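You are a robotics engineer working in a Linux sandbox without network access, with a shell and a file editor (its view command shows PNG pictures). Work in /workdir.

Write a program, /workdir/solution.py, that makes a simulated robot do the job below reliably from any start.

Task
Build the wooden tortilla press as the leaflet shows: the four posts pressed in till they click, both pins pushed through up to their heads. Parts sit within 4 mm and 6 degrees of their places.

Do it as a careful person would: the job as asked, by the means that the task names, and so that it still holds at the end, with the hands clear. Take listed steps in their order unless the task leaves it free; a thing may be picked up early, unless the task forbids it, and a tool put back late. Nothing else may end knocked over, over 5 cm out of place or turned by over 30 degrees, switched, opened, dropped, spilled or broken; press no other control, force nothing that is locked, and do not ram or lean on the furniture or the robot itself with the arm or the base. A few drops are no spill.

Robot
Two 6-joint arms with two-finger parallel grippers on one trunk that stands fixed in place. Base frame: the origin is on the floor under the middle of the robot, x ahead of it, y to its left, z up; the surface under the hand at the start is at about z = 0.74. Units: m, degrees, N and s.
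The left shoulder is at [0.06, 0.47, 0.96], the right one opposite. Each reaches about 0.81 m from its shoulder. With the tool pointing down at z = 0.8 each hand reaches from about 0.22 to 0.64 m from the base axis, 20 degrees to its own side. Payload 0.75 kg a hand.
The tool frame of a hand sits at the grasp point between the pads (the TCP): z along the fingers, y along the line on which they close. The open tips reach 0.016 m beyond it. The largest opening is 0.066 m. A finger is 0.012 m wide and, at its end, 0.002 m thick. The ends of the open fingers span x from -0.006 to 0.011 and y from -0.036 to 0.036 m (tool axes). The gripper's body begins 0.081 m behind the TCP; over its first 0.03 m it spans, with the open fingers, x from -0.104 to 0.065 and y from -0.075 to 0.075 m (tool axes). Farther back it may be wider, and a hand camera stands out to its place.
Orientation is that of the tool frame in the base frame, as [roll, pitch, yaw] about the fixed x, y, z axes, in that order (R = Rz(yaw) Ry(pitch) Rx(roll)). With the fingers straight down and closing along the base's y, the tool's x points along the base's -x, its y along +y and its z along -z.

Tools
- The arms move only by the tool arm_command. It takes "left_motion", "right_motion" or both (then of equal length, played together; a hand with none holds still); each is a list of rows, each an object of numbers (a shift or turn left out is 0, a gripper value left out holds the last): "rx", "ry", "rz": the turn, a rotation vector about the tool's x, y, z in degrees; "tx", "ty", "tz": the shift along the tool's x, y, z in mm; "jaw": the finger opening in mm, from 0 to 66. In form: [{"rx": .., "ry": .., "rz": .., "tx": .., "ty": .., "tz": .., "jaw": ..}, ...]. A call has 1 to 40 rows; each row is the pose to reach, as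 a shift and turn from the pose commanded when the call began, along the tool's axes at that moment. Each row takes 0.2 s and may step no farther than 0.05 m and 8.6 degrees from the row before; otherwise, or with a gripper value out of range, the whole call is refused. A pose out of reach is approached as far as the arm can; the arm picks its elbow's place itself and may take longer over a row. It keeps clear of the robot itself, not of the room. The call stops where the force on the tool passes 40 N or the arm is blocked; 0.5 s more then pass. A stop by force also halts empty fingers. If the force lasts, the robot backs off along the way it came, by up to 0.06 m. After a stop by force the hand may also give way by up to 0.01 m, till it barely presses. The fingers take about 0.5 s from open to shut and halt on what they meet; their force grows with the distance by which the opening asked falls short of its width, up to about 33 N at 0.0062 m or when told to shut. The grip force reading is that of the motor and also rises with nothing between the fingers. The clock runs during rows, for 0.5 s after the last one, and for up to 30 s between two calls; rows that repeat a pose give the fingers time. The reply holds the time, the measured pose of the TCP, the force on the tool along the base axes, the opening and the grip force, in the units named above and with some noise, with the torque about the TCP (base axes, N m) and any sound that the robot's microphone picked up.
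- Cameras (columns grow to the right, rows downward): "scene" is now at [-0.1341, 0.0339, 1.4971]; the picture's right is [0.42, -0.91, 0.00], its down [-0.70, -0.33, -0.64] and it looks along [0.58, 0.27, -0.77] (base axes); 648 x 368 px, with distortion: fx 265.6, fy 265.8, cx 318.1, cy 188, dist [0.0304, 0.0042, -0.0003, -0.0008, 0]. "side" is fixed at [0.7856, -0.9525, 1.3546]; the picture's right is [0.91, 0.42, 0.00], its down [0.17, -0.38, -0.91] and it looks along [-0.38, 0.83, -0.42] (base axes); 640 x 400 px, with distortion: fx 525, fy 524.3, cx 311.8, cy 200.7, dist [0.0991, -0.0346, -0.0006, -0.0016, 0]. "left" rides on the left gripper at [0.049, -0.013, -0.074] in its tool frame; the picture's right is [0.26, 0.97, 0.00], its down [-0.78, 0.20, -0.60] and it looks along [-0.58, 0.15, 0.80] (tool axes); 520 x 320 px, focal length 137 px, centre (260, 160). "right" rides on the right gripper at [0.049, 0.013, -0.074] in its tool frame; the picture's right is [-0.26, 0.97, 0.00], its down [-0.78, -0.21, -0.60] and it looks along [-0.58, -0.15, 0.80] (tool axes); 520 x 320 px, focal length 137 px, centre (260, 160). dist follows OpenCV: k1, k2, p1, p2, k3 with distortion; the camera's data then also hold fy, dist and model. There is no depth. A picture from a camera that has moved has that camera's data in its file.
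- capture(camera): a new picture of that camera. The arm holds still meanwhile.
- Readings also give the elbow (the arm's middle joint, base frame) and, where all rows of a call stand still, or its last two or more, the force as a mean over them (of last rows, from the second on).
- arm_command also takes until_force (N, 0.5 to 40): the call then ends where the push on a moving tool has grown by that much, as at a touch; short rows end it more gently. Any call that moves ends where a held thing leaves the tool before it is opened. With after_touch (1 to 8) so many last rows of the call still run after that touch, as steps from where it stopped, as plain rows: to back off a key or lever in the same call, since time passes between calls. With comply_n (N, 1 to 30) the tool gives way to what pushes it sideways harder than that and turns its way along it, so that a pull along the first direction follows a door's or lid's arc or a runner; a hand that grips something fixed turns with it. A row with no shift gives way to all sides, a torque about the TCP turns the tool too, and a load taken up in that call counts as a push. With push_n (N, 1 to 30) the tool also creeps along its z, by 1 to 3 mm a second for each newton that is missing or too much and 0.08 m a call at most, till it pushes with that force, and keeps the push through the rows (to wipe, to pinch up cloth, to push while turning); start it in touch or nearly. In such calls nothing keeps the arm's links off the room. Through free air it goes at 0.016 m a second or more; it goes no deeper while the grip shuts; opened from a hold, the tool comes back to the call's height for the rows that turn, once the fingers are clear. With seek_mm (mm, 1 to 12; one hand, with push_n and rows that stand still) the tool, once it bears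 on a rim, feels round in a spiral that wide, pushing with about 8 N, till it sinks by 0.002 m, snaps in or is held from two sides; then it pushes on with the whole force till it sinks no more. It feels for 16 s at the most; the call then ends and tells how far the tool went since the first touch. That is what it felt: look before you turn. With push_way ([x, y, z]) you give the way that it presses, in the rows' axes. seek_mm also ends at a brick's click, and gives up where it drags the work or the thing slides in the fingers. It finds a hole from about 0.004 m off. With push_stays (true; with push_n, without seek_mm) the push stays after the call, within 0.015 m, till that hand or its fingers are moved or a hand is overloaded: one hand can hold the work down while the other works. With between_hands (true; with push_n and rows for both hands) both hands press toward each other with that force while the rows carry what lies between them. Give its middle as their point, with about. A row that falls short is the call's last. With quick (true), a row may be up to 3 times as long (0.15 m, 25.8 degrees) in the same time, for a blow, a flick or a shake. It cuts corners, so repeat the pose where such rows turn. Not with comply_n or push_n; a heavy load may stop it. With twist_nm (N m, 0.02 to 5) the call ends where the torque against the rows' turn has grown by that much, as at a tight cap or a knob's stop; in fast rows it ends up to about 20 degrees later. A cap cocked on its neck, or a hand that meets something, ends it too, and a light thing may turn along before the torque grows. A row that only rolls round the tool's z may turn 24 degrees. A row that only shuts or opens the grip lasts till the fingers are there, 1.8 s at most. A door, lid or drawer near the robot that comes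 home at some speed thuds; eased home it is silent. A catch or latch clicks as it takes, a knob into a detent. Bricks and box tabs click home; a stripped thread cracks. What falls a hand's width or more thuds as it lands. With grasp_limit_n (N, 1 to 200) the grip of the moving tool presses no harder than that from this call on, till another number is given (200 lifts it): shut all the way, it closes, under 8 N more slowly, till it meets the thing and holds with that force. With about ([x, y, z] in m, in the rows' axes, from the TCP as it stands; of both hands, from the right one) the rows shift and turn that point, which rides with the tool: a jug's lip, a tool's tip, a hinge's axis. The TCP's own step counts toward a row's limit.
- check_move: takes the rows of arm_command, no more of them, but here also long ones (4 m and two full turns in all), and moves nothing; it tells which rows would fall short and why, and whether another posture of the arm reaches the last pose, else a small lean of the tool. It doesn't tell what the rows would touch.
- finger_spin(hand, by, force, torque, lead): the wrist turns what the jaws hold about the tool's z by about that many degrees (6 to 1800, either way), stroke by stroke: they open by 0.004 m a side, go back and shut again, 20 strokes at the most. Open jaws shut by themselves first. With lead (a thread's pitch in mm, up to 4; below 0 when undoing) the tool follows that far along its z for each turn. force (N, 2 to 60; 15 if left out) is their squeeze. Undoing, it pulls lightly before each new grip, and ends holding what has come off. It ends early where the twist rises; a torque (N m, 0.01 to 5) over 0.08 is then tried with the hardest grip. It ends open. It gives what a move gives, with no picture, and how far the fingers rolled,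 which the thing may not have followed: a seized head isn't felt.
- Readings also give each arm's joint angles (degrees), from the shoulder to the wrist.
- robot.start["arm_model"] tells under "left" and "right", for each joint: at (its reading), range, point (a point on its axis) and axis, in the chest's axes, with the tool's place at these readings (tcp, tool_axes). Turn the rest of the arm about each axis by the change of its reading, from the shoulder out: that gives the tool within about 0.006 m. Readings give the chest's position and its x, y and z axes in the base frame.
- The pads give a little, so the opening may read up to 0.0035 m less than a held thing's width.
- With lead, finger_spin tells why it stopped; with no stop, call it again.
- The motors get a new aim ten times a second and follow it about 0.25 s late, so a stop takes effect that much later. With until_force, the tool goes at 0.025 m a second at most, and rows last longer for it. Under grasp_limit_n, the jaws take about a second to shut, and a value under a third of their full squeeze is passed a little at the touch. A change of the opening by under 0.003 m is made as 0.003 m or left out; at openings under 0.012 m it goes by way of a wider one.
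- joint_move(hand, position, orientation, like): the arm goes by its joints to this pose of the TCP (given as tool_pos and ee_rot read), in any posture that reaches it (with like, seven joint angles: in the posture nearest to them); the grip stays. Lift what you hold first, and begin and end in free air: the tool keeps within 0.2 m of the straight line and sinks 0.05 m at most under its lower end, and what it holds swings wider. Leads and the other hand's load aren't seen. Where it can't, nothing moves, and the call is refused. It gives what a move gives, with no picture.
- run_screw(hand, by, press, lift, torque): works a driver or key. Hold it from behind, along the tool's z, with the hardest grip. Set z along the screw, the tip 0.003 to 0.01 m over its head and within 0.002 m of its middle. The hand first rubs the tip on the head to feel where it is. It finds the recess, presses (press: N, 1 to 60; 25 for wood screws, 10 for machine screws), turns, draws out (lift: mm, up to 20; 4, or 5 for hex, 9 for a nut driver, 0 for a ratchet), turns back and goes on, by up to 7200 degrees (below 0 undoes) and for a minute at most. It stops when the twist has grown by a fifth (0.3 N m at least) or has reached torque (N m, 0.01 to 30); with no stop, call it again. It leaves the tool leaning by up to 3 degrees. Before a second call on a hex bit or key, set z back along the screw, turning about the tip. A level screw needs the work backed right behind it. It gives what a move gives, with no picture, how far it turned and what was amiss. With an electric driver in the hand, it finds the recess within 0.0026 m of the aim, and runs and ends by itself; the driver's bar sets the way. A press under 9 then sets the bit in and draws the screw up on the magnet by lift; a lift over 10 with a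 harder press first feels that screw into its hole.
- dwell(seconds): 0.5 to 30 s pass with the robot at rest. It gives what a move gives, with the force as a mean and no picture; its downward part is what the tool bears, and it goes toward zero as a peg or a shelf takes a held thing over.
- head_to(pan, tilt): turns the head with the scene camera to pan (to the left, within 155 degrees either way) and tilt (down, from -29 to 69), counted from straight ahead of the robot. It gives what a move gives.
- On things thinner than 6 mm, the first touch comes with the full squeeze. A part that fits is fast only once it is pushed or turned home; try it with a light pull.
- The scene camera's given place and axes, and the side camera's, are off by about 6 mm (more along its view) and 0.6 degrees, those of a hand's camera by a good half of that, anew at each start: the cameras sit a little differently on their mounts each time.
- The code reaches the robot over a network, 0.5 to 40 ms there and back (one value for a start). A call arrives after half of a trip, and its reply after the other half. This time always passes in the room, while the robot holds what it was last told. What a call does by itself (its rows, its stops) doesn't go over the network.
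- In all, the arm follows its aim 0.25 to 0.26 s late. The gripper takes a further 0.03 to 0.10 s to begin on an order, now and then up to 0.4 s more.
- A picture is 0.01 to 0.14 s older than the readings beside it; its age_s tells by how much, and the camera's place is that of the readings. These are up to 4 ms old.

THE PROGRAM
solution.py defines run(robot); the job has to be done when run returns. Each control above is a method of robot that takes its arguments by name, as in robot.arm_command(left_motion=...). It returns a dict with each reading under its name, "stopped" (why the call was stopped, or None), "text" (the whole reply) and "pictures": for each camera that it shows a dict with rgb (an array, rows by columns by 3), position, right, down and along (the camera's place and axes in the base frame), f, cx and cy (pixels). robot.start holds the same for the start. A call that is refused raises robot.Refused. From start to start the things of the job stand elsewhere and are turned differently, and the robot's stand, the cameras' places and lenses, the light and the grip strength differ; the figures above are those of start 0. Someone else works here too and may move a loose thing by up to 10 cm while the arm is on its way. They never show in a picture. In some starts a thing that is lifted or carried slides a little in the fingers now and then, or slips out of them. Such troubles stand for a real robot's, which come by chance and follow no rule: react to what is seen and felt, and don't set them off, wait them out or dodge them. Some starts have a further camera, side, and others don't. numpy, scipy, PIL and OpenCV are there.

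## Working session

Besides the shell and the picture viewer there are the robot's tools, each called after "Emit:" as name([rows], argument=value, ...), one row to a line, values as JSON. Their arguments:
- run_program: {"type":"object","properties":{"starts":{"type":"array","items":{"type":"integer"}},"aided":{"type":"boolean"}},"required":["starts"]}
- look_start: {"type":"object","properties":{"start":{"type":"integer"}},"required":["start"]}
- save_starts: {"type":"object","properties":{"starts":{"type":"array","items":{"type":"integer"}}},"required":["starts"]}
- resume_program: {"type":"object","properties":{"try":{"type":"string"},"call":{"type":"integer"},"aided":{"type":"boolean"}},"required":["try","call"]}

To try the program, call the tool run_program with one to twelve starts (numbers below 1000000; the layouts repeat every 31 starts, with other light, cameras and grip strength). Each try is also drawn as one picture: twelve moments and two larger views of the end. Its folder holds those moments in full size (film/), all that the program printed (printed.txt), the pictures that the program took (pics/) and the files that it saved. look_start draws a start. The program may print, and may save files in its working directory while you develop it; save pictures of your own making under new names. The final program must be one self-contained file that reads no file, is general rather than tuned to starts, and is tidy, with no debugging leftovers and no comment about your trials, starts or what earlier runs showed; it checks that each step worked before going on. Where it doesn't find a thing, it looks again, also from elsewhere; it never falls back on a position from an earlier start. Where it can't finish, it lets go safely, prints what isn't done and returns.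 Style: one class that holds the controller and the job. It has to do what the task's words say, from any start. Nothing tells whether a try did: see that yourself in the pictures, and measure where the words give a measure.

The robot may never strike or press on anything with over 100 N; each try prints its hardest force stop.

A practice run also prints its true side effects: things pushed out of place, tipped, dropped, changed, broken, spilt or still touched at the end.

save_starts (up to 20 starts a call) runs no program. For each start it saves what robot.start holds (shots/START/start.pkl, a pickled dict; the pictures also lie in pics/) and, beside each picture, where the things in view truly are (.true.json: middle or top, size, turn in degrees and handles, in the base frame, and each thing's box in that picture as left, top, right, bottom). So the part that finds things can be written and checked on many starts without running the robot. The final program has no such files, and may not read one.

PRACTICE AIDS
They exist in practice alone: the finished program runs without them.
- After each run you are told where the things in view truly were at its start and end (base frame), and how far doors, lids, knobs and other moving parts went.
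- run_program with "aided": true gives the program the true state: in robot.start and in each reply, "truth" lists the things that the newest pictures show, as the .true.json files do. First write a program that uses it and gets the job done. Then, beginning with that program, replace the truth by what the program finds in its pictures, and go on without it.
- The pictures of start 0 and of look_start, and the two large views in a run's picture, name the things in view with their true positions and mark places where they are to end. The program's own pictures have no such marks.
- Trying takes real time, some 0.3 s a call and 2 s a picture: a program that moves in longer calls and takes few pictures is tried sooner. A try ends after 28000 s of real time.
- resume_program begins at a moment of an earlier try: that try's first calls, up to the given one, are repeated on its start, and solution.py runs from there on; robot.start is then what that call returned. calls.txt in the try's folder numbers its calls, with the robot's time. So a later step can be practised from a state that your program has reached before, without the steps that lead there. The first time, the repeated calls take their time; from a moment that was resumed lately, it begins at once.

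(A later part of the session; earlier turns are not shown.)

```bash
cd /workdir && cat src/a_geom.py src/b_shapes.py src/bb_steps.py
```

```text
"""Builds the wooden tortilla press with two arms.

One Kalman filter holds the poses of all things and the errors of the arms and cameras. It is fed by fitting the
edges of solid models to the pictures. Grasps, handovers and paths are searched for on that estimate.
Lengths are in metres and angles in degrees, except in the shapes, which are drawn in millimetres.
"""
from functools import lru_cache
from types import SimpleNamespace as Record

import cv2
import numpy as np
from scipy.linalg import block_diag
from scipy.ndimage import gaussian_filter
from scipy.spatial import ConvexHull
from scipy.spatial.transform import Rotation

MM = 0.001
TABLE = 0.74
X, Y, Z = np.eye(3)
norm = np.linalg.norm


# ---------------------------------------------------------------- poses

def shift(*offset):
    """The pose(s) that only shift, given as x, y, z or as an array of vectors."""
    offset = np.asarray(offset if len(offset) == 3 else offset[0], float)
    pose = np.tile(np.eye(4), offset.shape[:-1] + (1, 1))
    pose[..., :3, 3] = offset
    return pose


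def turn(axis, degrees):
    """The pose(s) that only turn about a unit axis."""
    angle = np.radians(degrees)[..., None, None]
    cross = np.zeros((4, 4))
    cross[:3, :3] = np.cross(np.eye(3), axis)
    return np.eye(4) + np.sin(angle) * cross + (1 - np.cos(angle)) * (cross @ cross)


def frame(y_axis, z_axis, origin=(0, 0, 0)):
    pose = shift(origin)
    pose[:3, :3] = np.c_[np.cross(y_axis, z_axis), y_axis, z_axis]
    return pose


def inverse(pose):
    result = pose.copy()
    result[..., :3, :3] = np.swapaxes(pose[..., :3, :3], -1, -2)
    result[..., :3, 3:] = -result[..., :3, :3] @ pose[..., :3, 3:]
    return result


def apply(pose, points):
    return points @ np.swapaxes(pose[..., :3, :3], -1, -2) + pose[..., None, :3, 3]


def from_twist(twist):
    """A pose from a shift and a rotation vector in radians."""
    pose = shift(twist[:3])
    pose[:3, :3] = cv2.Rodrigues(np.array(twist[3:], float))[0]
    return pose


def to_twist(pose):
    return np.r_[pose[:3, 3], Rotation.from_matrix(pose[:3, :3]).as_rotvec()]


def adjoint(pose):
    rotation = pose[:3, :3]
    return np.block([[rotation, np.cross(np.eye(3), pose[:3, 3]) @ rotation], [np.zeros((3, 3)), rotation]])


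def spread(millimetres, degrees):
    """The covariance of a twist with these standard deviations."""
    return np.diag(np.r_[np.ones(3) * millimetres * MM, np.ones(3) * np.radians(degrees)] ** 2)


def unit(vector):
    return vector / (norm(vector, axis=-1, keepdims=True) + 1e-12)


def angle_between(a, b):
    return np.degrees(np.arccos(np.clip((a * b).sum(-1), -1, 1)))


# ---------------------------------------------------------------- the arms

SHOULDERS = {"left": np.array([0.06, 0.47, 0.96]), "right": np.array([0.06, -0.47, 0.96])}
UPPER_ARM, ELBOW_SET, FOREARM, HAND = 0.30585, 11.227, 0.3, 0.1998
JOINT_AXES = (Z, Y, Y, Z, Y, Z)
LINKS = (shift(0, 0, 0), shift(0, 0, 0), shift(UPPER_ARM * turn(Y, ELBOW_SET)[:3, 2]), shift(0, 0, 0),
         shift(0, 0, FOREARM), shift(0, 0, 0))
STIFFNESS = np.radians([43, 265, 227, 10, 37, 10.4])
JOINT_RANGE = np.array([[-175, -104, 2, -175, -105, -175], [175, 70, 178, 175, 126, 175.0]])


def chain(side, joints):
    """The frames of the six joints and of the tool."""
    frames, pose = [], shift(SHOULDERS[side])
    for i, (link, axis) in enumerate(zip(LINKS, JOINT_AXES)):
        pose = pose @ link @ turn(axis, joints[..., i])
        frames.append(pose)
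    return frames + [pose @ shift(0, 0, HAND)]


def joint_torques(frames, point, force):
    """The torque about each joint of a force at a point of the hand."""
    return np.array([joint[:3, :3] @ axis @ np.cross(point - joint[:3, 3], force)
                     for joint, axis in zip(frames, JOINT_AXES)])


def telling(side, joints):
    """A matrix that keeps the part of a change of the joints which shows at the tool."""
    frames = chain(side, joints)
    axes = np.array([joint[:3, :3] @ axis for joint, axis in zip(frames, JOINT_AXES)])
    moves = np.c_[np.radians(np.cross(axes, frames[6][:3, 3] - np.array(frames)[:6, :3, 3])) / MM, 3 * axes]
    return np.linalg.solve(moves @ moves.T + 1.5 * np.eye(6), moves @ moves.T)


def gravity_torques(frames, payload):
    """The torque of the arm's weight and of a payload about each joint."""
    places = [frames[2][:3, 3], frames[4][:3, 3], (frames[4][:3, 3] + frames[6][:3, 3]) / 2, frames[6][:3, 3]]
    weights = 9.81 * np.array([1.0, 0.7, 0.7, payload])
    return np.array([frames[i][:3, :3] @ JOINT_AXES[i] @ np.cross(weights @ (places - frames[i][:3, 3]) if i < 2 else
                                                                  weights[1:] @ (places[1:] - frames[i][:3, 3]), -Z)
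                     for i in range(6)])


def hand_camera_mount(side):
    way = 1 if side == "left" else -1
    pose = shift(0.0487, -0.0128 * way, -0.0742)
    pose[:3, :3] = Rotation.from_matrix([[0.2561 * way, -0.7752, -0.5774], [0.9666, 0.2049 * way, 0.1538 * way],
                                         [-0.0009 * way, -0.5975, 0.8018]]).as_matrix()
    return pose


def postures(side, tool):
    """The joint angles that reach the tool pose(s), for both ways to bend the wrist; NaN out of reach."""
    wrist = tool[..., :3, 3] - HAND * tool[..., :3, 2] - SHOULDERS[side]
    waist = np.degrees(np.arctan2(wrist[..., 1], wrist[..., 0]))
    cosine = ((wrist ** 2).sum(-1) - UPPER_ARM ** 2 - FOREARM ** 2) / (2 * UPPER_ARM * FOREARM)
    bend = np.arccos(np.where(np.abs(cosine) < 1, cosine, np.nan))
    lean = (np.arctan2(norm(wrist[..., :2], axis=-1), wrist[..., 2])
            - np.arctan2(FOREARM * np.sin(bend), UPPER_ARM + FOREARM * cosine))
    shoulder, elbow = np.degrees(lean) - ELBOW_SET, np.degrees(bend) + ELBOW_SET
    rest = turn(Y, -shoulder - elbow) @ turn(Z, -waist) @ tool
    pitch = np.degrees(np.arccos(np.clip(rest[..., 2, 2], -1, 1)))
    return np.stack([np.stack([waist, shoulder, elbow,
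                               np.degrees(np.arctan2(way * rest[..., 1, 2], way * rest[..., 0, 2])), way * pitch,
                               np.degrees(np.arctan2(way * rest[..., 2, 1], -way * rest[..., 2, 0]))], -1)
                     for way in (1, -1)], -2)


def strain(joints):
    """How awkward a posture is: grows near the joints' stops and near straight joints, infinite beyond."""
    room = np.minimum(joints - JOINT_RANGE[0], JOINT_RANGE[1] - joints)
    room = np.concatenate([(room - [3, 1.5, 3, 5, 4, 5]) / [10, 5, 10, 20, 12, 15],
                           (joints[..., 2:3] - ELBOW_SET - 13) / 22, (np.abs(joints[..., 4:5]) - 10) / 20], -1)
    cost = (2 * np.clip(1 - room, 0, 1) ** 2).sum(-1) + (joints[..., 3] / 110) ** 2 + 0.3 * (joints[..., 4] < 0)
    return np.where((room > 0).all(-1), cost, np.inf)


# ---------------------------------------------------------------- shapes

COLOURS = dict(table=(205, 165, 115), brown=(180, 108, 70), green=(70, 170, 70), red=(235, 65, 65),
               yellow=(250, 215, 60), pine=(245, 215, 155), beech=(225, 188, 122), hole=(45, 25, 18),
               pine_hole=(110, 75, 40), green_hole=(18, 45, 16), red_hole=(70, 14, 12),
               black=(45, 42, 45), steel=(240, 235, 228), robot=(35, 33, 35),
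               green_dot=(90, 200, 90), red_dot=(240, 90, 90), paper=(235, 235, 235))


def box(x0, x1, y0, y1, z0, z1):
    return [(x, y, z) for x in (x0, x1) for y in (y0, y1) for z in (z0, z1)]


def arc(u, v, radius, start=0, end=360, pieces=16):
    angles = np.radians(np.linspace(start, end, pieces + 1))
    return list(zip(u + radius * np.cos(angles), v + radius * np.sin(angles)))


def along_y(profile, *ys):
    return [(x, y, z) for x, z in profile for y in ys]


def make_solid(corners, colour):
    """A convex solid with its planes and with samples of its edges: place, way, both normals, length."""
    corners = np.unique(np.round(np.array(corners, float) * MM, 7), axis=0)
    hull = ConvexHull(corners)
    planes = hull.equations[np.unique(np.round(hull.equations, 4), axis=0, return_index=True)[1]]
    samples = []
    for i, face in enumerate(hull.simplices):
        for k, j in enumerate(hull.neighbors[i]):
            normals = hull.equations[[i, j], :3]
            a, b = corners[np.delete(face, k)]
            length = norm(b - a)
            if j > i and normals[0] @ normals[1] < 0.9995 and length > 1.2 * MM:
                count = int(np.clip(round(length / (1.5 * MM)), 1, 100))
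                samples += [np.r_[a + (b - a) * (n + 0.5) / count, (b - a) / length, normals.ravel(), length / count]
                            for n in range(count)]
    return Record(corners=corners, planes=planes, colour=COLOURS[colour], edges=np.array(samples),
                  faces=corners[hull.simplices], normals=hull.equations[:, :3])


def make_model(*parts, creases=True):
    """What a camera sees of a thing: a set of coloured convex solids, with or without the edges within a colour."""
    solids = [make_solid(*part) for part in parts]
    most = max(len(solid.planes) for solid in solids)
    corners = np.vstack([solid.corners for solid in solids])
    middle = (corners.min(0) + corners.max(0)) / 2
    return Record(planes=np.array([solid.planes[np.arange(most) % len(solid.planes)] for solid in solids]),
                  colours=np.array([solid.colour for solid in solids], float),
                  edges=np.vstack([solid.edges for solid in solids]),
                  owner=np.concatenate([[i] * len(solid.edges) for i, solid in enumerate(solids)]),
                  corners=corners, middle=middle, radius=norm(corners - middle, axis=1).max(), creases=creases,
                  solids=solids)


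def surface(model, count=400):
    """Points spread over the outside of a model, with their normals, their solids and the area of each."""
    faces, normals = (np.vstack([getattr(solid, name) for solid in model.solids]) for name in ("faces", "normals"))
    owners = np.concatenate([[i] * len(solid.faces) for i, solid in enumerate(model.solids)])
    areas = np.cumsum(norm(np.cross(faces[:, 1] - faces[:, 0], faces[:, 2] - faces[:, 0]), axis=1) / 2)
    index = np.searchsorted(areas, (np.arange(count) + 0.5) / count * areas[-1])
    points = np.einsum("nk,nkc->nc", np.random.default_rng(0).dirichlet(np.ones(3), count), faces[index])
    beyond = model.planes[..., :3] @ (points + 1e-5 * normals[index]).T + model.planes[..., 3:]
    outside = (beyond.max(1) > 0).all(0)
    return Record(points=points[outside], normals=normals[index][outside], solids=owners[index][outside],
                  area=areas[-1] / count)


def make_blocks(*bounds):
    """What a thing takes up: boxes, each as its pose and half sizes."""
    return [(shift(np.reshape(b, (3, 2)).mean(1) * MM), np.diff(np.reshape(b, (3, 2))).ravel() * MM / 2)
            for b in bounds]


def skin(blocks, step):
    """Points on the faces of boxes."""
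    points = []
    for pose, half in blocks:
        grid = np.stack(np.meshgrid(*[np.linspace(-1, 1, int(np.ceil(2 * h / step)) + 1) for h in half]), -1)
        grid = grid.reshape(-1, 3)
        points.append(apply(pose, grid[np.abs(grid).max(1) == 1] * half))
    return np.vstack(points)


def placed(pose, blocks):
    return [(pose @ own, half) for own, half in blocks]


def distances(points, blocks, limit=0.03):
    """Each point's distance from the nearest box, negative inside, and at most the limit."""
    flat = points.reshape(-1, 3).astype(np.float32)
    result = np.full(len(flat), limit, np.float32)
    if len(flat):
        columns = np.ascontiguousarray(flat.T)
        low, high = columns.min(1), columns.max(1)
        for pose, half in blocks:
            middle, extent = pose[:3, 3], np.abs(pose[:3, :3]) @ half + limit
            if (middle + extent > low).all() and (middle - extent < high).all():
                near = np.flatnonzero(np.logical_and.reduce(
                    [np.abs(columns[i] - np.float32(middle[i])) < extent[i] for i in range(3)]))
                beyond = np.abs(pose[:3, :3].T @ (columns[:, near] - middle[:, None])) - half[:, None]
                gap = norm(np.maximum(beyond, 0), axis=0) + np.minimum(beyond.max(0), 0)
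                result[near] = np.minimum(result[near], gap)
    return result.reshape(points.shape[:-1])


PAD = np.array([(x, 0, z) for z in range(-7, 16, 2) for x in range(-5, 14, 2)
                if -1 - 0.18 * (16 - z) <= x <= 9 + 0.22 * (16 - z)]) * MM
TIP, WIDEST = np.array([4, 0, 16]) * MM, 66 * MM


def make_grips(axis, width, face, points, angles=range(0, 360, 15)):
    """Tool poses that close along the axis at these points of a face, each with its width and its weakness."""
    low, high = (np.reshape(face, (3, 2)) * MM).T
    grips = []
    for point in np.array(points) * MM:
        for angle in angles:
            approach = turn(axis, angle)[:3, :3] @ (-Y if axis[2] else -Z)
            for depth in (4 * MM, 10 * MM):
                for way in (1, -1):
                    pose = frame(way * axis, approach, point + depth * approach) @ shift(-TIP)
                    pad = apply(pose, PAD)
                    area = ((pad >= low) & (pad <= high)).all(1).sum() * 4
                    if area >= 48:
                        grips.append((pose, width * MM, 90 / area))
    return grips


def make_shape(parts, bounds, grips=(), symmetry=(Z, 1), lead=(0, 0, 0), centre=(0, 0, 0), mass=0.0,
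               blur=(0.25, 0.2), lies=((X, 0),), hole=None):
    """A kind of thing. Its lead is the point that has to find its place; its centre is that of its mass; its blur is
    how far off it may seem to be; it lies turned in one of the given ways."""
    blocks = make_blocks(*bounds)
    shape = Record(model=make_model(*parts), blocks=blocks, mass=mass, blur=spread(*blur), hole=hole,
                   symmetries=turn(symmetry[0], np.arange(symmetry[1]) * 360 / symmetry[1]),
                   lead=np.array(lead) * MM, centre=np.array(centre) * MM)
    shape.holders = ("base", "board", "plate", "rest") if 0 < mass < 0.2 else ()
    shape.surface, shape.skin = surface(shape.model), skin(blocks, 14 * MM if grips else 40 * MM)
    shape.lies = np.array([turn(*way) @ shift(-shape.model.middle) for way in lies])
    shape.lies[:, 2, 3] -= apply(shape.lies, shape.model.corners)[..., 2].min(1)
    if grips:
        poses, widths, weakness = map(np.array, zip(*grips))
        leverage = norm(apply(poses, PAD).mean(1) - shape.centre, axis=1) * mass * 250
        shape.grips = (shape.symmetries[:, None] @ poses).reshape(-1, 4, 4)
        shape.widths, shape.weakness = (np.tile(a, symmetry[1]) for a in (widths, weakness + leverage))
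    return shape


def make_post(hole, tenon, colour, holds):
    def profile(radius):
        return arc(0, hole, radius, 0, 180, 8) + [(-radius, 0), (radius, 0)]

    points = [(0, 0, z) for z in holds]
    return make_shape(
        [(along_y(profile(15), -6.3, 6.3) + along_y(profile(14), -7.3, 7.3), colour),
         (box(-tenon, tenon, -4.2, 4.2, -16, 0.5), "pine"),
         (along_y(arc(0, hole, 4.3, pieces=12), -7.33, 7.33), colour + "_hole")],
        [(-15, 15, -7.3, 7.3, 0, hole + 8), (-10, 10, -7.3, 7.3, hole, hole + 15), (-tenon, tenon, -4.2, 4.2, -16, 0)],
        make_grips(X, 30, (-1, 1, -6.5, 6.5, 0, hole + 2), points)
        + make_grips(Y, 14.6, (-14, 14, -1, 1, 0, hole + 12), points + [(0, 0, hole + 2)]),
        (Z, 2), lead=(0, 0, -16), centre=(0, 0, hole / 2 + 3), mass=0.0004 * hole, lies=((X, 90), (Y, 90), (X, 0)),
        hole=hole * MM)


HINGE, POST_Y, POST_HALF = 101.7, 23.5, 7.3
LOW_HOLE, HIGH_HOLE, RIB_TOP = 31, 80, 46
SHAPES = {
    "base": make_shape(
        [(box(-130, 130, -85, 85, -22, 0), "brown")]
        + [(box(x - half, x + half, y - 4.6, y + 4.6, -1, 0.03), "hole")
           for x, half in ((-HINGE, 7.25), (HINGE, 10.6)) for y in (-POST_Y, POST_Y)]
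        + [([(u, v, z) for u, v in arc(x, y, 9) for z in (-1, 0.03)], colour)
           for x, colour in ((-HINGE, "green_dot"), (HINGE, "red_dot")) for y in (-60, 60)],
        [(-130, 130, -85, 85, -22, 0)]),
    "plate": make_shape(
        [(box(-85, 85, -85, 85, 0, 15.5), "brown"),
         (along_y(arc(-HINGE, LOW_HOLE, 14.7, 90, 270, 8) + [(78, 15), (78, 45.7)], -15, 15), "brown"),
         (box(-15.2, 15.2, -5.1, 5.1, 45, 45.73), "hole"),
         (along_y(arc(-HINGE, LOW_HOLE, 4.3, pieces=12), -15.03, 15.03), "hole")],
        [(-85, 85, -85, 85, 0, 16), (-117, 78, -15, 15, 16, RIB_TOP)],
        make_grips(Y, 30, (-100, 76, -1, 1, 16, RIB_TOP), [(x, 0, 31) for x in (-15, -6, 3)], range(-45, 46, 15)),
        lead=(-HINGE, 0, LOW_HOLE), centre=(-6, 0, 15), mass=0.4),
    "short post": make_post(LOW_HOLE, 7.1, "green", (7, 16, 24)),
    "tall post": make_post(HIGH_HOLE, 10.6, "red", (9, 25, 42, 58, 72)),
    "block": make_shape(
        [(box(-29.75, 29.75, -14.75, 14.75, 0.25, 21.75), "yellow"),
         (box(-14.5, 14.5, -4.5, 4.5, -12, 0.5), "pine")],
        [(-30, 30, -15, 15, 0, 22), (-14.5, 14.5, -4.5, 4.5, -12, 0)],
        make_grips(Y, 30, (-29, 29, -1, 1, 1, 21), [(x, 0, 12) for x in (-20, -10, 0, 10, 20)])
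        + make_grips(Z, 22, (-29, 29, -14, 14, 10, 12), [(x, 0, 11) for x in (-25, 25)])
        + make_grips(X, 60, (-1, 1, -14, 14, 1, 21), [(0, 0, 12)]),
        (Z, 2), lead=(0, 0, -12), centre=(0, 0, 10), mass=0.03,
        lies=((X, 0), (X, 90), (X, 180), (X, 49), (X, 20), (Y, 20), (Y, 38), (Y, 90))),
    "lever": make_shape(
        [(along_y(arc(0, 0, 12, -90, 90, 8) + [(-161, 12), (-161, -12)], -15, 15), "beech"),
         ([(x, u, v) for x, r in ((-160, 8.6), (-215, 11.8), (-226, 11), (-232, 7), (-234, 3))
           for u, v in arc(0, 0, r)], "beech"),
         (along_y(arc(0, 0, 4.3, pieces=12), -15.03, 15.03), "pine_hole")],
        [(-161, 12, -15, 15, -12, 12), (-234, -161, -12, 12, -12, 12)],
        make_grips(Y, 30, (-160, 5, -1, 1, -11, 11), [(-x, 0, 0) for x in range(30, 151, 20)], range(-60, 61, 15))
        + make_grips(Z, 24, (-160, 5, -14, 14, -1, 1), [(-x, 0, 0) for x in (50, 100, 150)], range(-45, 46, 15)),
        (X, 2), centre=(-98, 0, 0), mass=0.1, lies=((X, 0), (X, 90))),
    "pin": make_shape(
        [(along_y(arc(0, 0, 9.2), -15.7, 0), "black"),
         (along_y(arc(0, 0, 3.9), -1, 70) + along_y(arc(0, 0, 1.8), 77, 78), "steel")],
        [(-8.5, 8.5, -16, 0, -8.5, 8.5), (-3.7, 3.7, 0, 78, -3.7, 3.7)],
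        make_grips(X, 18.5, (-1, 1, -16, 0, -4, 4), [(0, -8, 0)], range(-60, 61, 15))
        + make_grips(X, 7.8, (-1, 1, 0, 69, -3, 3), [(0, y, 0) for y in (14, 27, 36, 45, 58)], range(-45, 46, 15)),
        (Y, 24), lead=(0, 78, 0), centre=(0, 27, 0), mass=0.035, blur=(0.6, 1.0), lies=((X, 0), (X, -4))),
    "board": make_shape(
        [(box(-110, 110, -60, 60, -20, 0), "pine")]
        + [(box(x - half, x + half, y - 5.3, y + 5.3, -1, 0.03), "pine_hole")
           for x, y, half in ((-75, -30, 7.6), (0, -30, 7.6), (70, -30, 15.7), (-40, 35, 11.1), (40, 35, 11.1))],
        [(-110, 110, -60, 60, -20, 0)]),
    "rest": make_shape(
        [(box(-70, 70, -35, 35, 0, 5), "beech")] + [(box(-60, 60, y - 4.8, y + 4.8, 4, 18), "beech") for y in (-20, 25)],
        [(-70, 70, -35, 35, 0, 5)] + [(-60, 60, y - 4.8, y + 4.8, 0, 25) for y in (-20, 25)]),
    "leaflet": make_shape(
        [([(x, y, z) for x in (-210, 210) for y, z in ((-96, 0), (-94, 0), (50, 265), (52, 264))], "paper")],
        [(-210, 210, -96 + 0.54 * z, 96, 0, z + 30) for z in range(0, 265, 30)]),
}

PLATFORM = (-250, 170, -650, 650, 783, 833)
PLATFORM_MODEL, PLATFORM_BLOCKS = make_model((box(*PLATFORM), "robot")), make_blocks(PLATFORM)

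# A finger's sections as z, least x, greatest x and thickness; the gripper's body; both in the tool's frame.
FINGER = ((15.85, -1.05, 8.9, 0.15), (-15, -6.6, 15.8, 11.7))
FINGER_ROOM = ((16, -2, 10, 2), (0, -6, 12.5, 8), (-15, -12, 16, 14), (-30, -20, 21, 21), (-50, -28, 32, 24),
               (-78, -21, 25, 22))
BODY = ((-33, 25, -75, 75, -105, -77), (25, 62, -20, 20, -92, -72), (-104, -30, -24, 24, -130, -90),
        (-35, 35, -35, 35, -230, -105))


def finger_corners(sections, way):
    return [(x, way * y, z) for z, x0, x1, thick in sections for x in (x0, x1) for y in (0, thick)]


def finger_skin():
    heights = np.r_[16:-8:-3, -8:-79:-7]
    sections = [np.interp(-heights, *(np.array(FINGER_ROOM)[:, [0, i]] * [-1, 1]).T) for i in (1, 2, 3)]
    return np.array([(x, y, z) for z, x0, x1, thick in zip(heights, *sections)
                     for x in np.linspace(x0, x1, 4) for y in (0, thick)]) * MM


FINGERTIP_MODELS = [make_model((finger_corners(FINGER, way), "robot"), creases=False) for way in (1, -1)]
KNUCKLE_MODELS = [make_model((finger_corners(((-14, -7.5, 16, 12), (-34, -13, 26, 22), (-44, -17, 32, 24),
                                              (-54, -21, 32, 24), (-78, -21, 25, 24)), way), "robot"))
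                  for way in (1, -1)]
BODY_MODEL = make_model(*[(box(*bounds), "robot") for bounds in BODY])
LIMB_BOUNDS = (-30, 30, -35, 35, -30, 330)
LIMB_MODEL, LIMB_BLOCKS = make_model((box(*LIMB_BOUNDS), "robot")), make_blocks(LIMB_BOUNDS)
BODY_BLOCKS = make_blocks(*BODY)
FINGER_BLOCKS = [make_blocks(*[(lower[1], lower[2], *sorted((0, way * lower[3])), lower[0], upper[0])
                               for upper, lower in zip(FINGER_ROOM, FINGER_ROOM[1:])]) for way in (1, -1)]
FINGER_SKIN, BODY_SKIN = finger_skin(), skin(BODY_BLOCKS, 30 * MM)
SKIN_MARGIN = np.clip(-0.08 * np.r_[FINGER_SKIN[:, 2], FINGER_SKIN[:, 2], BODY_SKIN[:, 2]] - 0.002, 0, 0.01)


def gripper_skin(opening):
    """Points on the gripper for the given opening(s)."""
    finger = FINGER_SKIN + np.multiply.outer(opening, Y / 2)[..., None, :]
    return np.concatenate([finger, finger * [1, -1, 1], np.broadcast_to(BODY_SKIN, finger.shape[:-2] + BODY_SKIN.shape)], -2)


def hidden(points):
    """How far points, given in the tool's frame, are beyond the view of its camera or behind the fingers."""
    bearing = np.degrees(np.arctan2(points[..., 0] - 0.0487, points[..., 2] + 0.0742))
    return np.clip((bearing - 5) / 12, 0, 1) + np.clip((-27 - bearing) / 8, 0, 1)


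def gripper_blocks(opening):
    return (BODY_BLOCKS + placed(shift(0, opening / 2, 0), FINGER_BLOCKS[0])
            + placed(shift(0, -opening / 2, 0), FINGER_BLOCKS[1]))


def make_field(blocks, bounds, cell):
    """A quick way to the distance of points from boxes."""
    low, high = np.reshape(bounds, (3, 2)).T * MM
    axes = [np.arange(a, b, cell) for a, b in zip(low, high)]
    table = distances(np.stack(np.meshgrid(*axes, indexing="ij"), -1), blocks, 0.012)
    return lambda *point: table[tuple(((point[i] - np.float32(low[i] - cell / 2)) / np.float32(cell)).astype(np.int32)
                                      .clip(0, len(axes[i]) - 1) for i in range(3))]


SWEPT_FINGER = make_field(FINGER_BLOCKS[0] + placed(shift(0, 0.004, 0), FINGER_BLOCKS[0])
                          + placed(shift(0, 0.008, 0), FINGER_BLOCKS[0]), (-44, 48, -14, 48, -94, 31), MM)
SOLID_BODY = make_field(BODY_BLOCKS, (-120, 80, 0, 92, -250, -55), 3 * MM)


def handovers(shape, grip, width):
    """What it costs to hand the part over from this grip to each of the shape's grips."""
    relative = (inverse(grip) @ shape.grips).astype(np.float32)
    apart = np.degrees(np.arccos(relative[:, 2, 2].clip(-1, 1)))
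    gap = np.where(apart > 55, shape.leeway, 0)
    finger = FINGER_SKIN + 0.008 * Y * (FINGER_SKIN[:, 1:2] > 0)
    for taken in np.unique(shape.widths):
        points = np.vstack([(finger + Y * taken / 2) * [1, way, 1] for way in (1, -1)] + [BODY_SKIN])
        for thin in (23, 1):
            rows = np.flatnonzero((shape.widths == taken) & (gap > 2.5 * MM))
            some = np.c_[points, np.ones(len(points))][::thin].T.astype(np.float32)
            x, y, z = (relative[rows, i] @ some for i in range(3))
            room = np.minimum(SWEPT_FINGER(x, np.abs(y) - np.float32(width / 2), z), SOLID_BODY(x, np.abs(y), z) - 0.003)
            gap[rows] = np.minimum(gap[rows], room.min(1))
    cost = 2 + ((apart - 105) / 50) ** 2 + 4 * np.maximum(1 - gap / 0.009, 0) ** 2
    return np.where(gap > 2.5 * MM, cost, np.inf).astype(np.float32)


def handover_table(shape):
    """The handovers from each grip, without its like ones. A heavy part is not handed over."""
    if not hasattr(shape, "table"):
        own = len(shape.grips) // len(shape.symmetries)
        points = apply(shape.grips[:own], gripper_skin(np.minimum(shape.widths[:own] + 0.016, WIDEST)))
        leeway = 2 * (distances(points, shape.blocks) - SKIN_MARGIN).min(1) * (shape.mass < 0.2)
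        shape.leeway = np.tile(leeway, len(shape.symmetries))
        shape.table = np.array([handovers(shape, *grip) for grip in zip(shape.grips[:own], shape.widths)])
    return shape.table


def make_step(name, kind, place, way, hover, rim, tilt, sight, host="base", short=0, probe=1.3, tolerance=2.0,
              joins=None):
    """A part's place on its host and the way it goes in; from how far off it starts and where its lead meets the
    rim; how well a tilted hand does for it and how much it matters to see its lead; by how much it is first left
    short of its place; how far aside it is tried, and how far aside it may end; what it joins to the posts."""
    place = shift(np.array(place) * MM)
    return Record(name=name, kind=kind, host=host, place=place, entered=shift(-way * short * MM) @ place, way=way,
                  hover=hover * MM, rim=rim * MM, tilt=tilt, sight=sight, short=short * MM, probe=probe * MM,
                  tolerance=tolerance * MM, joins=joins, slot=kind not in ("plate", "lever"))


def pin_step(joins, x, z):
    return make_step(f"pin of the {joins}", "pin", (x, -POST_Y - POST_HALF, z), Y, 45, 26, 45, 0, short=52, probe=2.8,
                     joins=joins)


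STEPS = (
    [make_step(f"{colour} post {n + 1}", kind, (x, y, 0), -Z, 45, 16, 25, 1.5)
     for colour, kind, x in (("green", "short post", -HINGE), ("red", "tall post", HINGE))
     for n, y in enumerate((-POST_Y, POST_Y))]
    + [make_step("top plate", "plate", (0, 0, 0), -Z, 110, 30, 40, 0, tolerance=2.5),
       pin_step("plate", -HINGE, LOW_HOLE),
       make_step("pressure block", "block", (0, 0, RIB_TOP), -Z, 45, 12, 35, 1, host="plate", tolerance=3),
       make_step("lever", "lever", (HINGE, 0, HIGH_HOLE), -Z, 55, 27, 40, 0),
       pin_step("lever", HINGE, HIGH_HOLE)])
UNDER_LUG = 58 * MM  # a pin that has farther than this to go has not got into the plate's lug or the lever
```

```bash
cd /workdir && cat src/c_vision.py src/cc_detect.py
```

```text
# ---------------------------------------------------------------- pictures

def stated_pose(picture):
    pose = shift(picture["position"])
    pose[:3, :3] = Rotation.from_matrix(np.c_[picture["right"], picture["down"], picture["along"]]).as_matrix()
    return pose


def project(picture, points):
    """Pixels of points that are given in the camera's frame."""
    x, y = points[..., 0] / points[..., 2], points[..., 1] / points[..., 2]
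    if "dist" in picture:
        k1, k2, p1, p2, k3 = picture["dist"]
        r = np.minimum(x * x + y * y, 3)
        grow = 1 + r * (k1 + r * (k2 + r * k3))
        x, y = x * grow + 2 * p1 * x * y + p2 * (r + 2 * x * x), y * grow + p1 * (r + 2 * y * y) + 2 * p2 * x * y
    return np.stack([picture["f"] * x + picture["cx"], picture.get("fy", picture["f"]) * y + picture["cy"]], -1) - 0.5


def in_frame(picture, pixels, border=3):
    return ((pixels > border) & (pixels < np.array(picture["rgb"].shape[1::-1]) - 1 - border)).all(-1)


def cast(scene, eye, rays):
    """What each ray meets first among the scene's (model, pose) pairs and the table."""
    count = len(rays)
    hit = Record(depth=np.where(rays[:, 2] < -1e-3, (TABLE - eye[2]) / np.minimum(rays[:, 2], -1e-3), 9.0) + 0.006,
                 thing=np.full(count, -1), solid=np.zeros(count, int), normal=np.tile(Z, (count, 1)),
                 colour=np.tile(np.array(COLOURS["table"], float), (count, 1)))
    for k, (model, pose) in enumerate(scene):
        origin, ways = (eye - pose[:3, 3]) @ pose[:3, :3], rays @ pose[:3, :3]
        middle = model.middle - origin
        near = np.flatnonzero(middle @ middle - np.maximum(ways @ middle, 0) ** 2 < model.radius ** 2)
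        if not len(near):
            continue
        slope = (ways[near] @ model.planes[..., :3].reshape(-1, 3).T).reshape(len(near), *model.planes.shape[:2])
        slope[np.abs(slope) < 1e-9] = 1e-9
        reach = -(model.planes[..., :3] @ origin + model.planes[..., 3]) / slope
        entries = np.where(slope < 0, reach, -9)
        face, entry = entries.argmax(2), entries.max(2)
        entry[(entry > np.where(slope > 0, reach, 9).min(2)) | (entry < 0)] = 99
        rows = np.flatnonzero(entry.min(1) < hit.depth[near])
        solid, near = entry[rows].argmin(1), near[rows]
        hit.depth[near], hit.thing[near], hit.solid[near] = entry[rows, solid], k, solid
        hit.normal[near] = model.planes[solid, face[rows, solid], :3] @ pose[:3, :3].T
        hit.colour[near] = model.colours[solid]
    return hit


def features(colours):
    """Brightness and two hues, scaled so that a change of light moves them little."""
    level = colours.sum(-1) / 3 + 15
    return np.stack([0.35 * np.log(level), (colours[..., 0] - colours[..., 1]) / level,
                     (colours[..., 1] - colours[..., 2]) / level], -1)


def shine_shifts(model, index, sight, pull):
    """Of a steel shaft only the shine has edges. Gives how far inside they tend to lie, in pixels, for either flank."""
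    steel = (model.colours == COLOURS["steel"]).all(1)
    radial = model.edges[index, :3] * [1, 0, 1]
    flanks = np.cross(radial, sight)[:, 1:2] * [1, -1] > 0
    shifts = -0.4 * (pull * radial).sum(1) * steel[model.owner[index]]
    return (shifts[:, None] * flanks)[:, :2 * steel.any()]


def outline(picture, camera, scene, k, gap=2.0):
    """Samples of the edges of the scene's k-th thing that should show, about gap pixels apart."""
    model, pose = scene[k]
    edges, relative = model.edges, inverse(camera) @ pose
    sight = edges[:, :3] - inverse(relative)[:3, 3]
    front = [(sight * edges[:, i:i + 3]).sum(1) < 0 for i in (6, 9)]
    sharp = (edges[:, 6:9] * edges[:, 9:12]).sum(1) < 0.6
    points = apply(relative, edges[:, :3])
    index = np.flatnonzero(((front[0] != front[1]) | (front[0] & sharp)) & (points[:, 2] > 0.01))
    points = points[index]
    pixels = project(picture, points)
    steps = project(picture, points + edges[index, 3:6] @ relative[:3, :3].T * edges[index, 12:]) - pixels
    run = np.cumsum(np.minimum(norm(steps, axis=1), gap)) // gap
    keep = in_frame(picture, pixels) & (np.diff(run, prepend=0) > 0)
    index, points, pixels, steps = index[keep], points[keep], pixels[keep], unit(steps[keep])
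    normals = np.c_[-steps[:, 1], steps[:, 0]]
    distance, aside = norm(points, axis=1), np.c_[normals, np.zeros(len(index))] * 0.8 / picture["f"]
    rays = unit(np.vstack([points / points[:, 2:] + way * aside for way in (-1, 1)])) @ camera[:3, :3].T
    hit = Record(**{name: value.reshape(2, len(index), *value.shape[1:])
                    for name, value in vars(cast(scene, camera[:3, 3], rays)).items()})
    slack = 0.002 + 3 * distance / picture["f"]
    own = (hit.thing == k) & (hit.solid == model.owner[index]) & (np.abs(hit.depth - distance) < 2 * slack)
    differs = (hit.colour[0] != hit.colour[1]).any(1) | (model.creases & (hit.normal.prod(0).sum(1) < 0.7))
    good = own.any(0) & differs & (own | (hit.depth > distance - 0.6 * slack)).all(0)
    lit = hit.colour * (0.55 + 0.45 * np.clip(hit.normal[..., 2:], 0, 1))
    pull = picture["f"] / points[:, 2:] * np.c_[normals, -(normals * points[:, :2]).sum(1) / points[:, 2]]
    pull = pull @ relative[:3, :3]
    shine = shine_shifts(model, index, sight[index], pull)
    pixels = pixels + normals * shine.sum(1, keepdims=True)
    return Record(pixels=pixels[good], normals=normals[good], sides=lit[:, good], shine=shine[good],
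                  jacobian=np.c_[pull, np.cross(edges[index, :3], pull)][good])


def responses(picture, edges, reach):
    """How much each place on each edge's normal, in half pixels, looks like that edge; and the colours there."""
    offsets = np.arange(-reach - 1, reach + 1.01, 0.5)
    image = picture.setdefault("float", picture["rgb"].astype(np.float32))
    colours = 0
    for aside in (-1, 0, 1):
        centres = edges.pixels + aside * edges.normals[:, ::-1] * [1, -1]
        grid = (centres[:, None] + edges.normals[:, None] * offsets[:, None]).astype(np.float32)
        colours = colours + cv2.remap(image, grid, None, cv2.INTER_LINEAR, borderMode=cv2.BORDER_REPLICATE) / 3
    seen = features(colours)
    step, expected = seen[:, 4:] - seen[:, :-4], features(edges.sides[1]) - features(edges.sides[0])
    scale = np.c_[np.full(len(expected), 0.2), np.repeat(0.1 + 0.22 * norm(expected[:, 1:], axis=1)[:, None], 2, 1)]
    actual, wanted = step / scale[:, None], (expected / scale)[:, None]
    part = np.clip((actual * wanted).sum(2) / ((wanted ** 2).sum(2) + 1e-6), 0.5, 1.4)
    likeness = np.exp(-0.5 * ((actual - part[..., None] * wanted) ** 2).sum(2))
    return offsets[2:-2], norm(step, axis=2) * likeness, colours


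def match(picture, edges, reach):
    """The offset in pixels and the strength of the best edge near each sample."""
    offsets, response, colours = responses(picture, edges, reach)
    rows = np.arange(len(response))
    peak = (response >= np.roll(response, 1, 1)) & (response > np.roll(response, -1, 1))
    peak[:, [0, -1]] = False
    best = (np.sqrt(response) * peak * np.exp(-0.5 * (offsets / reach) ** 2)).argmax(1)
    slope = np.einsum("nsc,nc->ns", colours[:, 3:-1] - colours[:, 1:-3], colours[rows, best + 4] - colours[rows, best])
    window = np.clip(best[:, None] + np.arange(-3, 4), 0, len(offsets) - 1)
    weight = np.maximum(slope[rows[:, None], window], 0)
    weight = np.maximum(weight - 0.3 * weight.max(1, keepdims=True), 0) + 1e-9
    return (weight * offsets[window]).sum(1) / weight.sum(1), response[rows, best] * peak[rows, best]


def root(covariance):
    values, vectors = np.linalg.eigh(covariance)
    return vectors * np.sqrt(np.maximum(values, 1e-14))


def search(picture, edges, factor):
    """The twist that lays the samples best on edges, by a random search that narrows. The factor is the root of the
    twist's covariance."""
    thin = slice(None, None, len(edges.pixels) // 200 + 1)
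    edges = Record(pixels=edges.pixels[thin], normals=edges.normals[thin], sides=edges.sides[:, thin],
                   jacobian=edges.jacobian[thin])
    moves = (edges.jacobian @ factor).astype(np.float32)
    scatter = np.percentile(norm(moves, axis=1), 80)
    if scatter < 0.7:
        return np.zeros(len(factor))
    reach = int(np.clip(3.5 * scatter, 4, 40))
    response = np.minimum(responses(picture, edges, reach)[1], 0.15).astype(np.float32)
    response[:, [0, -1]] = 0
    random = np.random.default_rng(0)
    trials = random.normal(size=(int(np.clip(400 * scatter, 400, 4000)), len(factor)))
    first = np.arange(len(moves)) * response.shape[1]
    for blur, scale in ((0.6, 0.5), (0.45, 0.3), (0.3, 0.15), (0.15, 0.08), (0, 0)):
        soft = cv2.GaussianBlur(response, (0, 1), max(1.0, blur * min(scatter, 12))).ravel()
        places = np.clip(2 * (trials.astype(np.float32) @ moves.T + reach) + 0.5, 0, 4 * reach).astype(int)
        score = soft[first + places].sum(1) - 0.03 * (trials ** 2).sum(1)
        best = trials[np.argsort(-score)[:20]]
        trials = np.vstack([best, np.repeat(best, 40, 0)
                            + scale * random.normal(size=(800, len(factor))) * random.random((800, 1))])
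    return factor @ best[0]


def fit(picture, camera, scene, k, covariance, fewest=10):
    """Fits the scene's k-th thing to the picture. Gives the twist of the thing, its information matrix and how
    many of its edges were met; None where too little of it shows. The shifts of a shine are fitted along."""
    model, pose = scene[k]

    def sample(twist):
        edges = outline(picture, camera, scene[:k] + [(model, pose @ from_twist(twist[:6]))] + scene[k + 1:], k)
        if len(twist) > 6:
            edges.pixels += edges.normals * (edges.shine @ twist[6:])[:, None]
        edges.jacobian = np.c_[edges.jacobian, edges.shine]
        return edges

    edges = sample(np.zeros(6))
    if len(edges.pixels) < fewest:
        return None
    extra = np.eye(edges.shine.shape[1])
    factor = block_diag(root(covariance), extra)
    twist = search(picture, edges, factor)
    for reach in (3, 2, 1.5) if twist.any() else (2,):
        edges = sample(twist) if twist.any() else edges
        if len(edges.pixels) < fewest:
            return None
        offsets, strength = match(picture, edges, reach)
        trust, start = np.clip(strength / 0.15, 0, 1) ** 2 * (strength > 0.025), twist
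        for _ in range(6):
            misses = offsets - edges.jacobian @ (twist - start)
            weight = trust / (1 + (misses / (0.3 * reach)) ** 2) ** 2 / 0.6 ** 2
            information = edges.jacobian.T @ (edges.jacobian * weight[:, None])
            evidence = edges.jacobian.T @ (weight * offsets) + information @ start
            twist = factor @ np.linalg.solve(factor.T @ information @ factor + np.eye(len(twist)), factor.T @ evidence)
    slack = np.clip(0.4 * MM * norm(edges.jacobian[:, :3], axis=1), 0.8, 1.3)
    met = np.clip((strength - 0.015) / 0.05, 0, 1) * (np.abs(offsets - edges.jacobian @ (twist - start)) < slack)
    plain = np.clip(norm(features(edges.sides[1]) - features(edges.sides[0]), axis=1) / 0.4, 0.25, 1)
    lost = information[:6, 6:] @ np.linalg.inv(information[6:, 6:] + extra) @ information[6:, :6]
    return Record(relative=inverse(camera) @ pose @ from_twist(twist[:6]), twist=twist[:6],
                  information=information[:6, :6] - lost, slope=(evidence - information @ twist)[:6], count=len(met),
                  share=met @ plain / plain.sum())



COLOUR_CELLS = (66, 190, 110)


def on_table(x, y, margin):
    return (x > 0.17 - margin) & (x < 0.9 + margin) & (y > -0.55 - margin) & (y < 0.95 + margin)


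def pixel_rays(picture):
    """The way that each pixel looks, in the camera's frame."""
    height, width = picture["rgb"].shape[:2]
    pixels = np.stack(np.meshgrid(np.arange(width), np.arange(height)), -1).reshape(-1, 1, 2) + 0.5
    matrix = np.array([[picture["f"], 0, picture["cx"]], [0, picture.get("fy", picture["f"]), picture["cy"]], [0, 0, 1]])
    flat = cv2.undistortPoints(pixels, matrix, np.array(picture.get("dist", [0.0] * 5)))[:, 0]
    return unit(np.c_[flat, np.ones(len(flat))])


def evened(picture, table):
    """The features of all pixels, with the light evened out by those that should show the table."""
    rgb, wanted = picture["rgb"].astype(np.float32) + 1, np.array(COLOURS["table"], np.float32)
    table = table.reshape(rgb.shape[:2])
    light = np.median(rgb[table] if table.sum() > 300 else rgb.reshape(-1, 3), 0)
    for scatter in ((0.12, 0.06, 0.06), (0.05, 0.03, 0.018)):
        miss = (features(rgb * wanted / light) - features(wanted)) / scatter
        weight = (table * np.exp(-0.5 * (miss ** 2).sum(2)))[..., None]
        sums = cv2.GaussianBlur(np.dstack([rgb * weight + light / 100, weight + 0.01]).astype(np.float32), (0, 0), 22)
        light = sums[..., :3] / sums[..., 3:]
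    return features(rgb * wanted / light).reshape(-1, 3).astype(np.float32)


def colour_cells(seen):
    return np.ravel_multi_index(((seen - [0.9, -1.4, -0.3]) / 0.02).astype(int).T, COLOUR_CELLS, mode="clip")


@lru_cache(None)
def likelihood(colour, upward):
    """How likely each cell of features is on a face of this colour, in chance shade, glare and overexposure."""
    random, count = np.random.default_rng(0), 200000

    def either(chance, usual, rare):
        return np.where(random.random((count, 1)) < chance, rare, usual)

    def normal(mean, scatter, columns=1):
        return random.normal(mean, scatter, (count, columns))

    shade = either(0.25 if upward else 0.85, normal(0.02, 0.1), normal(-0.6, 0.35))
    looks = colour * np.exp(shade * (1 + normal(1, 0.25) * [0, 0.25, 0.7]) + normal(0, 0.01 + (np.ptp(colour) / max(colour)) ** 3 / 8, 3))
    glare = either(0.3 if upward else 0.1, normal(0, 1500), normal(0, 100) ** 2) * np.exp(2 * shade)
    looks = np.minimum(np.sqrt(np.maximum(looks ** 2 + glare, 25)), normal(255, 35) * normal(1, 0.06, 3))
    mirrored = COLOURS["table"] * np.exp(shade * random.random((count, 1)))
    looks += either(0.3 if upward else 0.6, 0, np.abs(normal(0, 0.25))) * (mirrored - looks) + normal(0, 1.5, 3)
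    cells = np.bincount(colour_cells(features(looks.clip(0))), minlength=np.prod(COLOUR_CELLS)).reshape(COLOUR_CELLS)
    return gaussian_filter(cells.astype(np.float32), 0.6).ravel() / np.float32(count * 0.02 ** 3) + np.float32(0.01)


def read_view(picture, camera, scene):
    """What is left to explain in a picture: for each pixel its ray, how far off the scene lies there, its colour, and
    how likely that colour is for the scene."""
    rays = pixel_rays(picture) @ camera[:3, :3].T
    hit = cast(scene, camera[:3, 3], rays)
    spots = camera[:3, 3] + rays * hit.depth[:, None]
    table = (hit.thing < 0) & on_table(spots[:, 0], spots[:, 1], 0)
    seen, usual = evened(picture, table), np.zeros(len(rays), np.float32)
    cells, codes = colour_cells(seen), (hit.colour @ [2 ** 17, 2 ** 9, 2] + (hit.normal[:, 2] > 0.3)).astype(int)
    for code, first in zip(*np.unique(codes, return_index=True)):
        usual[codes == code] = likelihood(tuple(hit.colour[first]), code % 2)[cells[codes == code]]
    miss = seen - features(np.array(COLOURS["table"], np.float32))
    plain = miss[table & (norm(miss / [0.08, 0.06, 0.04], axis=1) < 1)]
    grain = (plain.T @ plain + 0.01 * np.eye(3)) / (len(plain) + 30)
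    bare = np.exp(-0.5 * (miss @ np.linalg.inv(grain) * miss).sum(1)) / np.sqrt(np.linalg.det(2 * np.pi * grain))
    usual = np.where(hit.thing < 0, 0.3 * likelihood(COLOURS["table"], False)[cells] + bare, usual)
    clear, odd = (mask.reshape(picture["rgb"].shape[:2]).astype(np.uint8) for mask in (
        table & (bare > 100), np.isin(hit.colour[:, 2], [COLOURS["paper"][2], COLOURS["robot"][2]])))
    clear, hull = cv2.erode(cv2.medianBlur(clear, 5), np.ones((5, 5))), np.zeros_like(clear)
    if clear.any():
        hull = cv2.dilate(cv2.fillConvexPoly(hull, cv2.convexHull(cv2.findNonZero(clear)), 1), np.ones((11, 11)))
    trusted = (hull > cv2.dilate(odd, np.ones((9, 9)))).ravel()
    return Record(picture=picture, camera=camera, rays=rays, depth=hit.depth, cells=cells, usual=usual + 0.1,
                  most=np.where(trusted, 3, 0.4), table=spots[clear.ravel() > 0])


def evidence(view, model):
    """For each solid, its sides and its top, how much each pixel speaks for it. Paper may be printed on."""
    maps = {colour: [np.log(likelihood(colour, upward)[view.cells] / view.usual)
                     .clip(-1 if colour == COLOURS["paper"] else -3, view.most) for upward in (False, True)]
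            for colour in set(map(tuple, model.colours))}
    return np.array([maps[tuple(colour)] for colour in model.colours], np.float32)


def rough_score(view, shape, maps, poses, thin=1):
    """How well each pose of the shape explains the picture, by points on its surface."""
    samples, relative = shape.surface, (inverse(view.camera) @ poses).astype(np.float32)
    points = apply(relative, samples.points[::thin].astype(np.float32))
    points[..., 2] = np.maximum(points[..., 2], 0.02)
    facing = -np.einsum("hnc,hnc->hn", points, samples.normals[::thin] @ np.swapaxes(relative[:, :3, :3], 1, 2))
    pixels = project(view.picture, points) + 0.5
    index = np.where(in_frame(view.picture, pixels, 0), pixels.astype(int) @ [1, view.picture["rgb"].shape[1]], -1)
    shows = (facing > 0) & (index >= 0) & (norm(points, axis=2) < view.depth[index] + 0.005)
    upward = (poses[:, 2, :3] @ samples.normals[::thin].T > 0.3).astype(int)
    area = facing / points[..., 2] ** 3 * samples.area * thin * view.picture["f"] ** 2
    return (maps[samples.solids[::thin], upward, index] * area * shows).sum(1)


def exact_score(view, model, maps, pose):
    """How well the model explains the picture, pixel by pixel."""
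    middle = apply(pose, model.middle[None])[0] - view.camera[:3, 3]
    near = np.flatnonzero(middle @ middle - np.maximum(view.rays @ middle, 0) ** 2 < model.radius ** 2)
    hit = cast([(model, pose)], view.camera[:3, 3], view.rays[near])
    shows = (hit.thing == 0) & (hit.depth < view.depth[near] + 0.005)
    return maps[hit.solid, (hit.normal[:, 2] > 0.3).astype(int), near][shows].sum()


def suggest(view, shape, maps, level, allowed, count):
    """The likeliest poses in which the shape lies about, unlike each other. The function level gives the height of
    what lies under places, and allowed tells where it may be."""
    random, eye = np.random.default_rng(0), view.camera[:3, 3]

    def lying(ways, places):
        return shift(np.c_[places[:, :2], level(places)]) @ turn(Z, places[:, 2]) @ shape.lies[ways]

    spots = eye + view.rays * (view.depth - 0.02)[:, None]
    chance = cv2.blur(maps[0].max(0).reshape(view.picture["rgb"].shape[:2]), (3, 3)).ravel().clip(0) ** 3
    chance *= allowed(spots, shape.model.radius) * (spots[:, 2] < TABLE + 0.05 + shape.model.radius)
    if not chance.any():
        return []
    seeds = random.choice(len(chance), 5000, p=chance / chance.sum(dtype=float))
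    ways, places = random.integers(len(shape.lies), size=len(seeds)), np.c_[spots[seeds, :2], random.random(len(seeds)) * 360]
    own = random.choice(shape.surface.points[shape.surface.solids == 0], len(seeds))
    own = apply(lying(ways, places), own[:, None])[:, 0]
    places[:, :2] += (eye + view.rays[seeds] * ((own[:, 2] - eye[2]) / np.minimum(view.rays[seeds, 2], -0.01))[:, None] - own)[:, :2]
    size, extents = shape.model.radius, np.ptp(apply(shape.lies, shape.model.corners), axis=1)
    extents[:, 2] = 70 * extents[:, :2].min(1) / extents[:, :2].max(1)
    for thin, keep, scale in ((4, 120, 0.4), (3, 60, 0.25), (2, 40, 0.15), (1, 25, 0.1), (1, 20, 0.05), (1, count, 0)):
        score = rough_score(view, shape, maps, lying(ways, places), thin)
        score[~allowed(places, 0)] = 0
        kept, free = [], score > 0
        while free.any() and len(kept) < keep:
            kept.append(np.argmax(score * free))
            apart = places - places[kept[-1]]
            free &= (ways != ways[kept[-1]]) | (norm(apart[:, :2], axis=1) > size / 2) | (np.cos(np.radians(apart[:, 2])) < 0.85)
        if not kept or not scale:
            return list(lying(ways[kept], places[kept])) if kept else []
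        noise = random.normal(size=(len(kept), 25, 3)) * np.linspace(0, 1, 25)[:, None] ** 2 * extents[ways[kept], None]
        noise = apply(turn(Z, places[kept, 2]), scale * noise)
        ways, places = np.repeat(ways[kept], 25), (places[kept][:, None] + noise).reshape(-1, 3)
```

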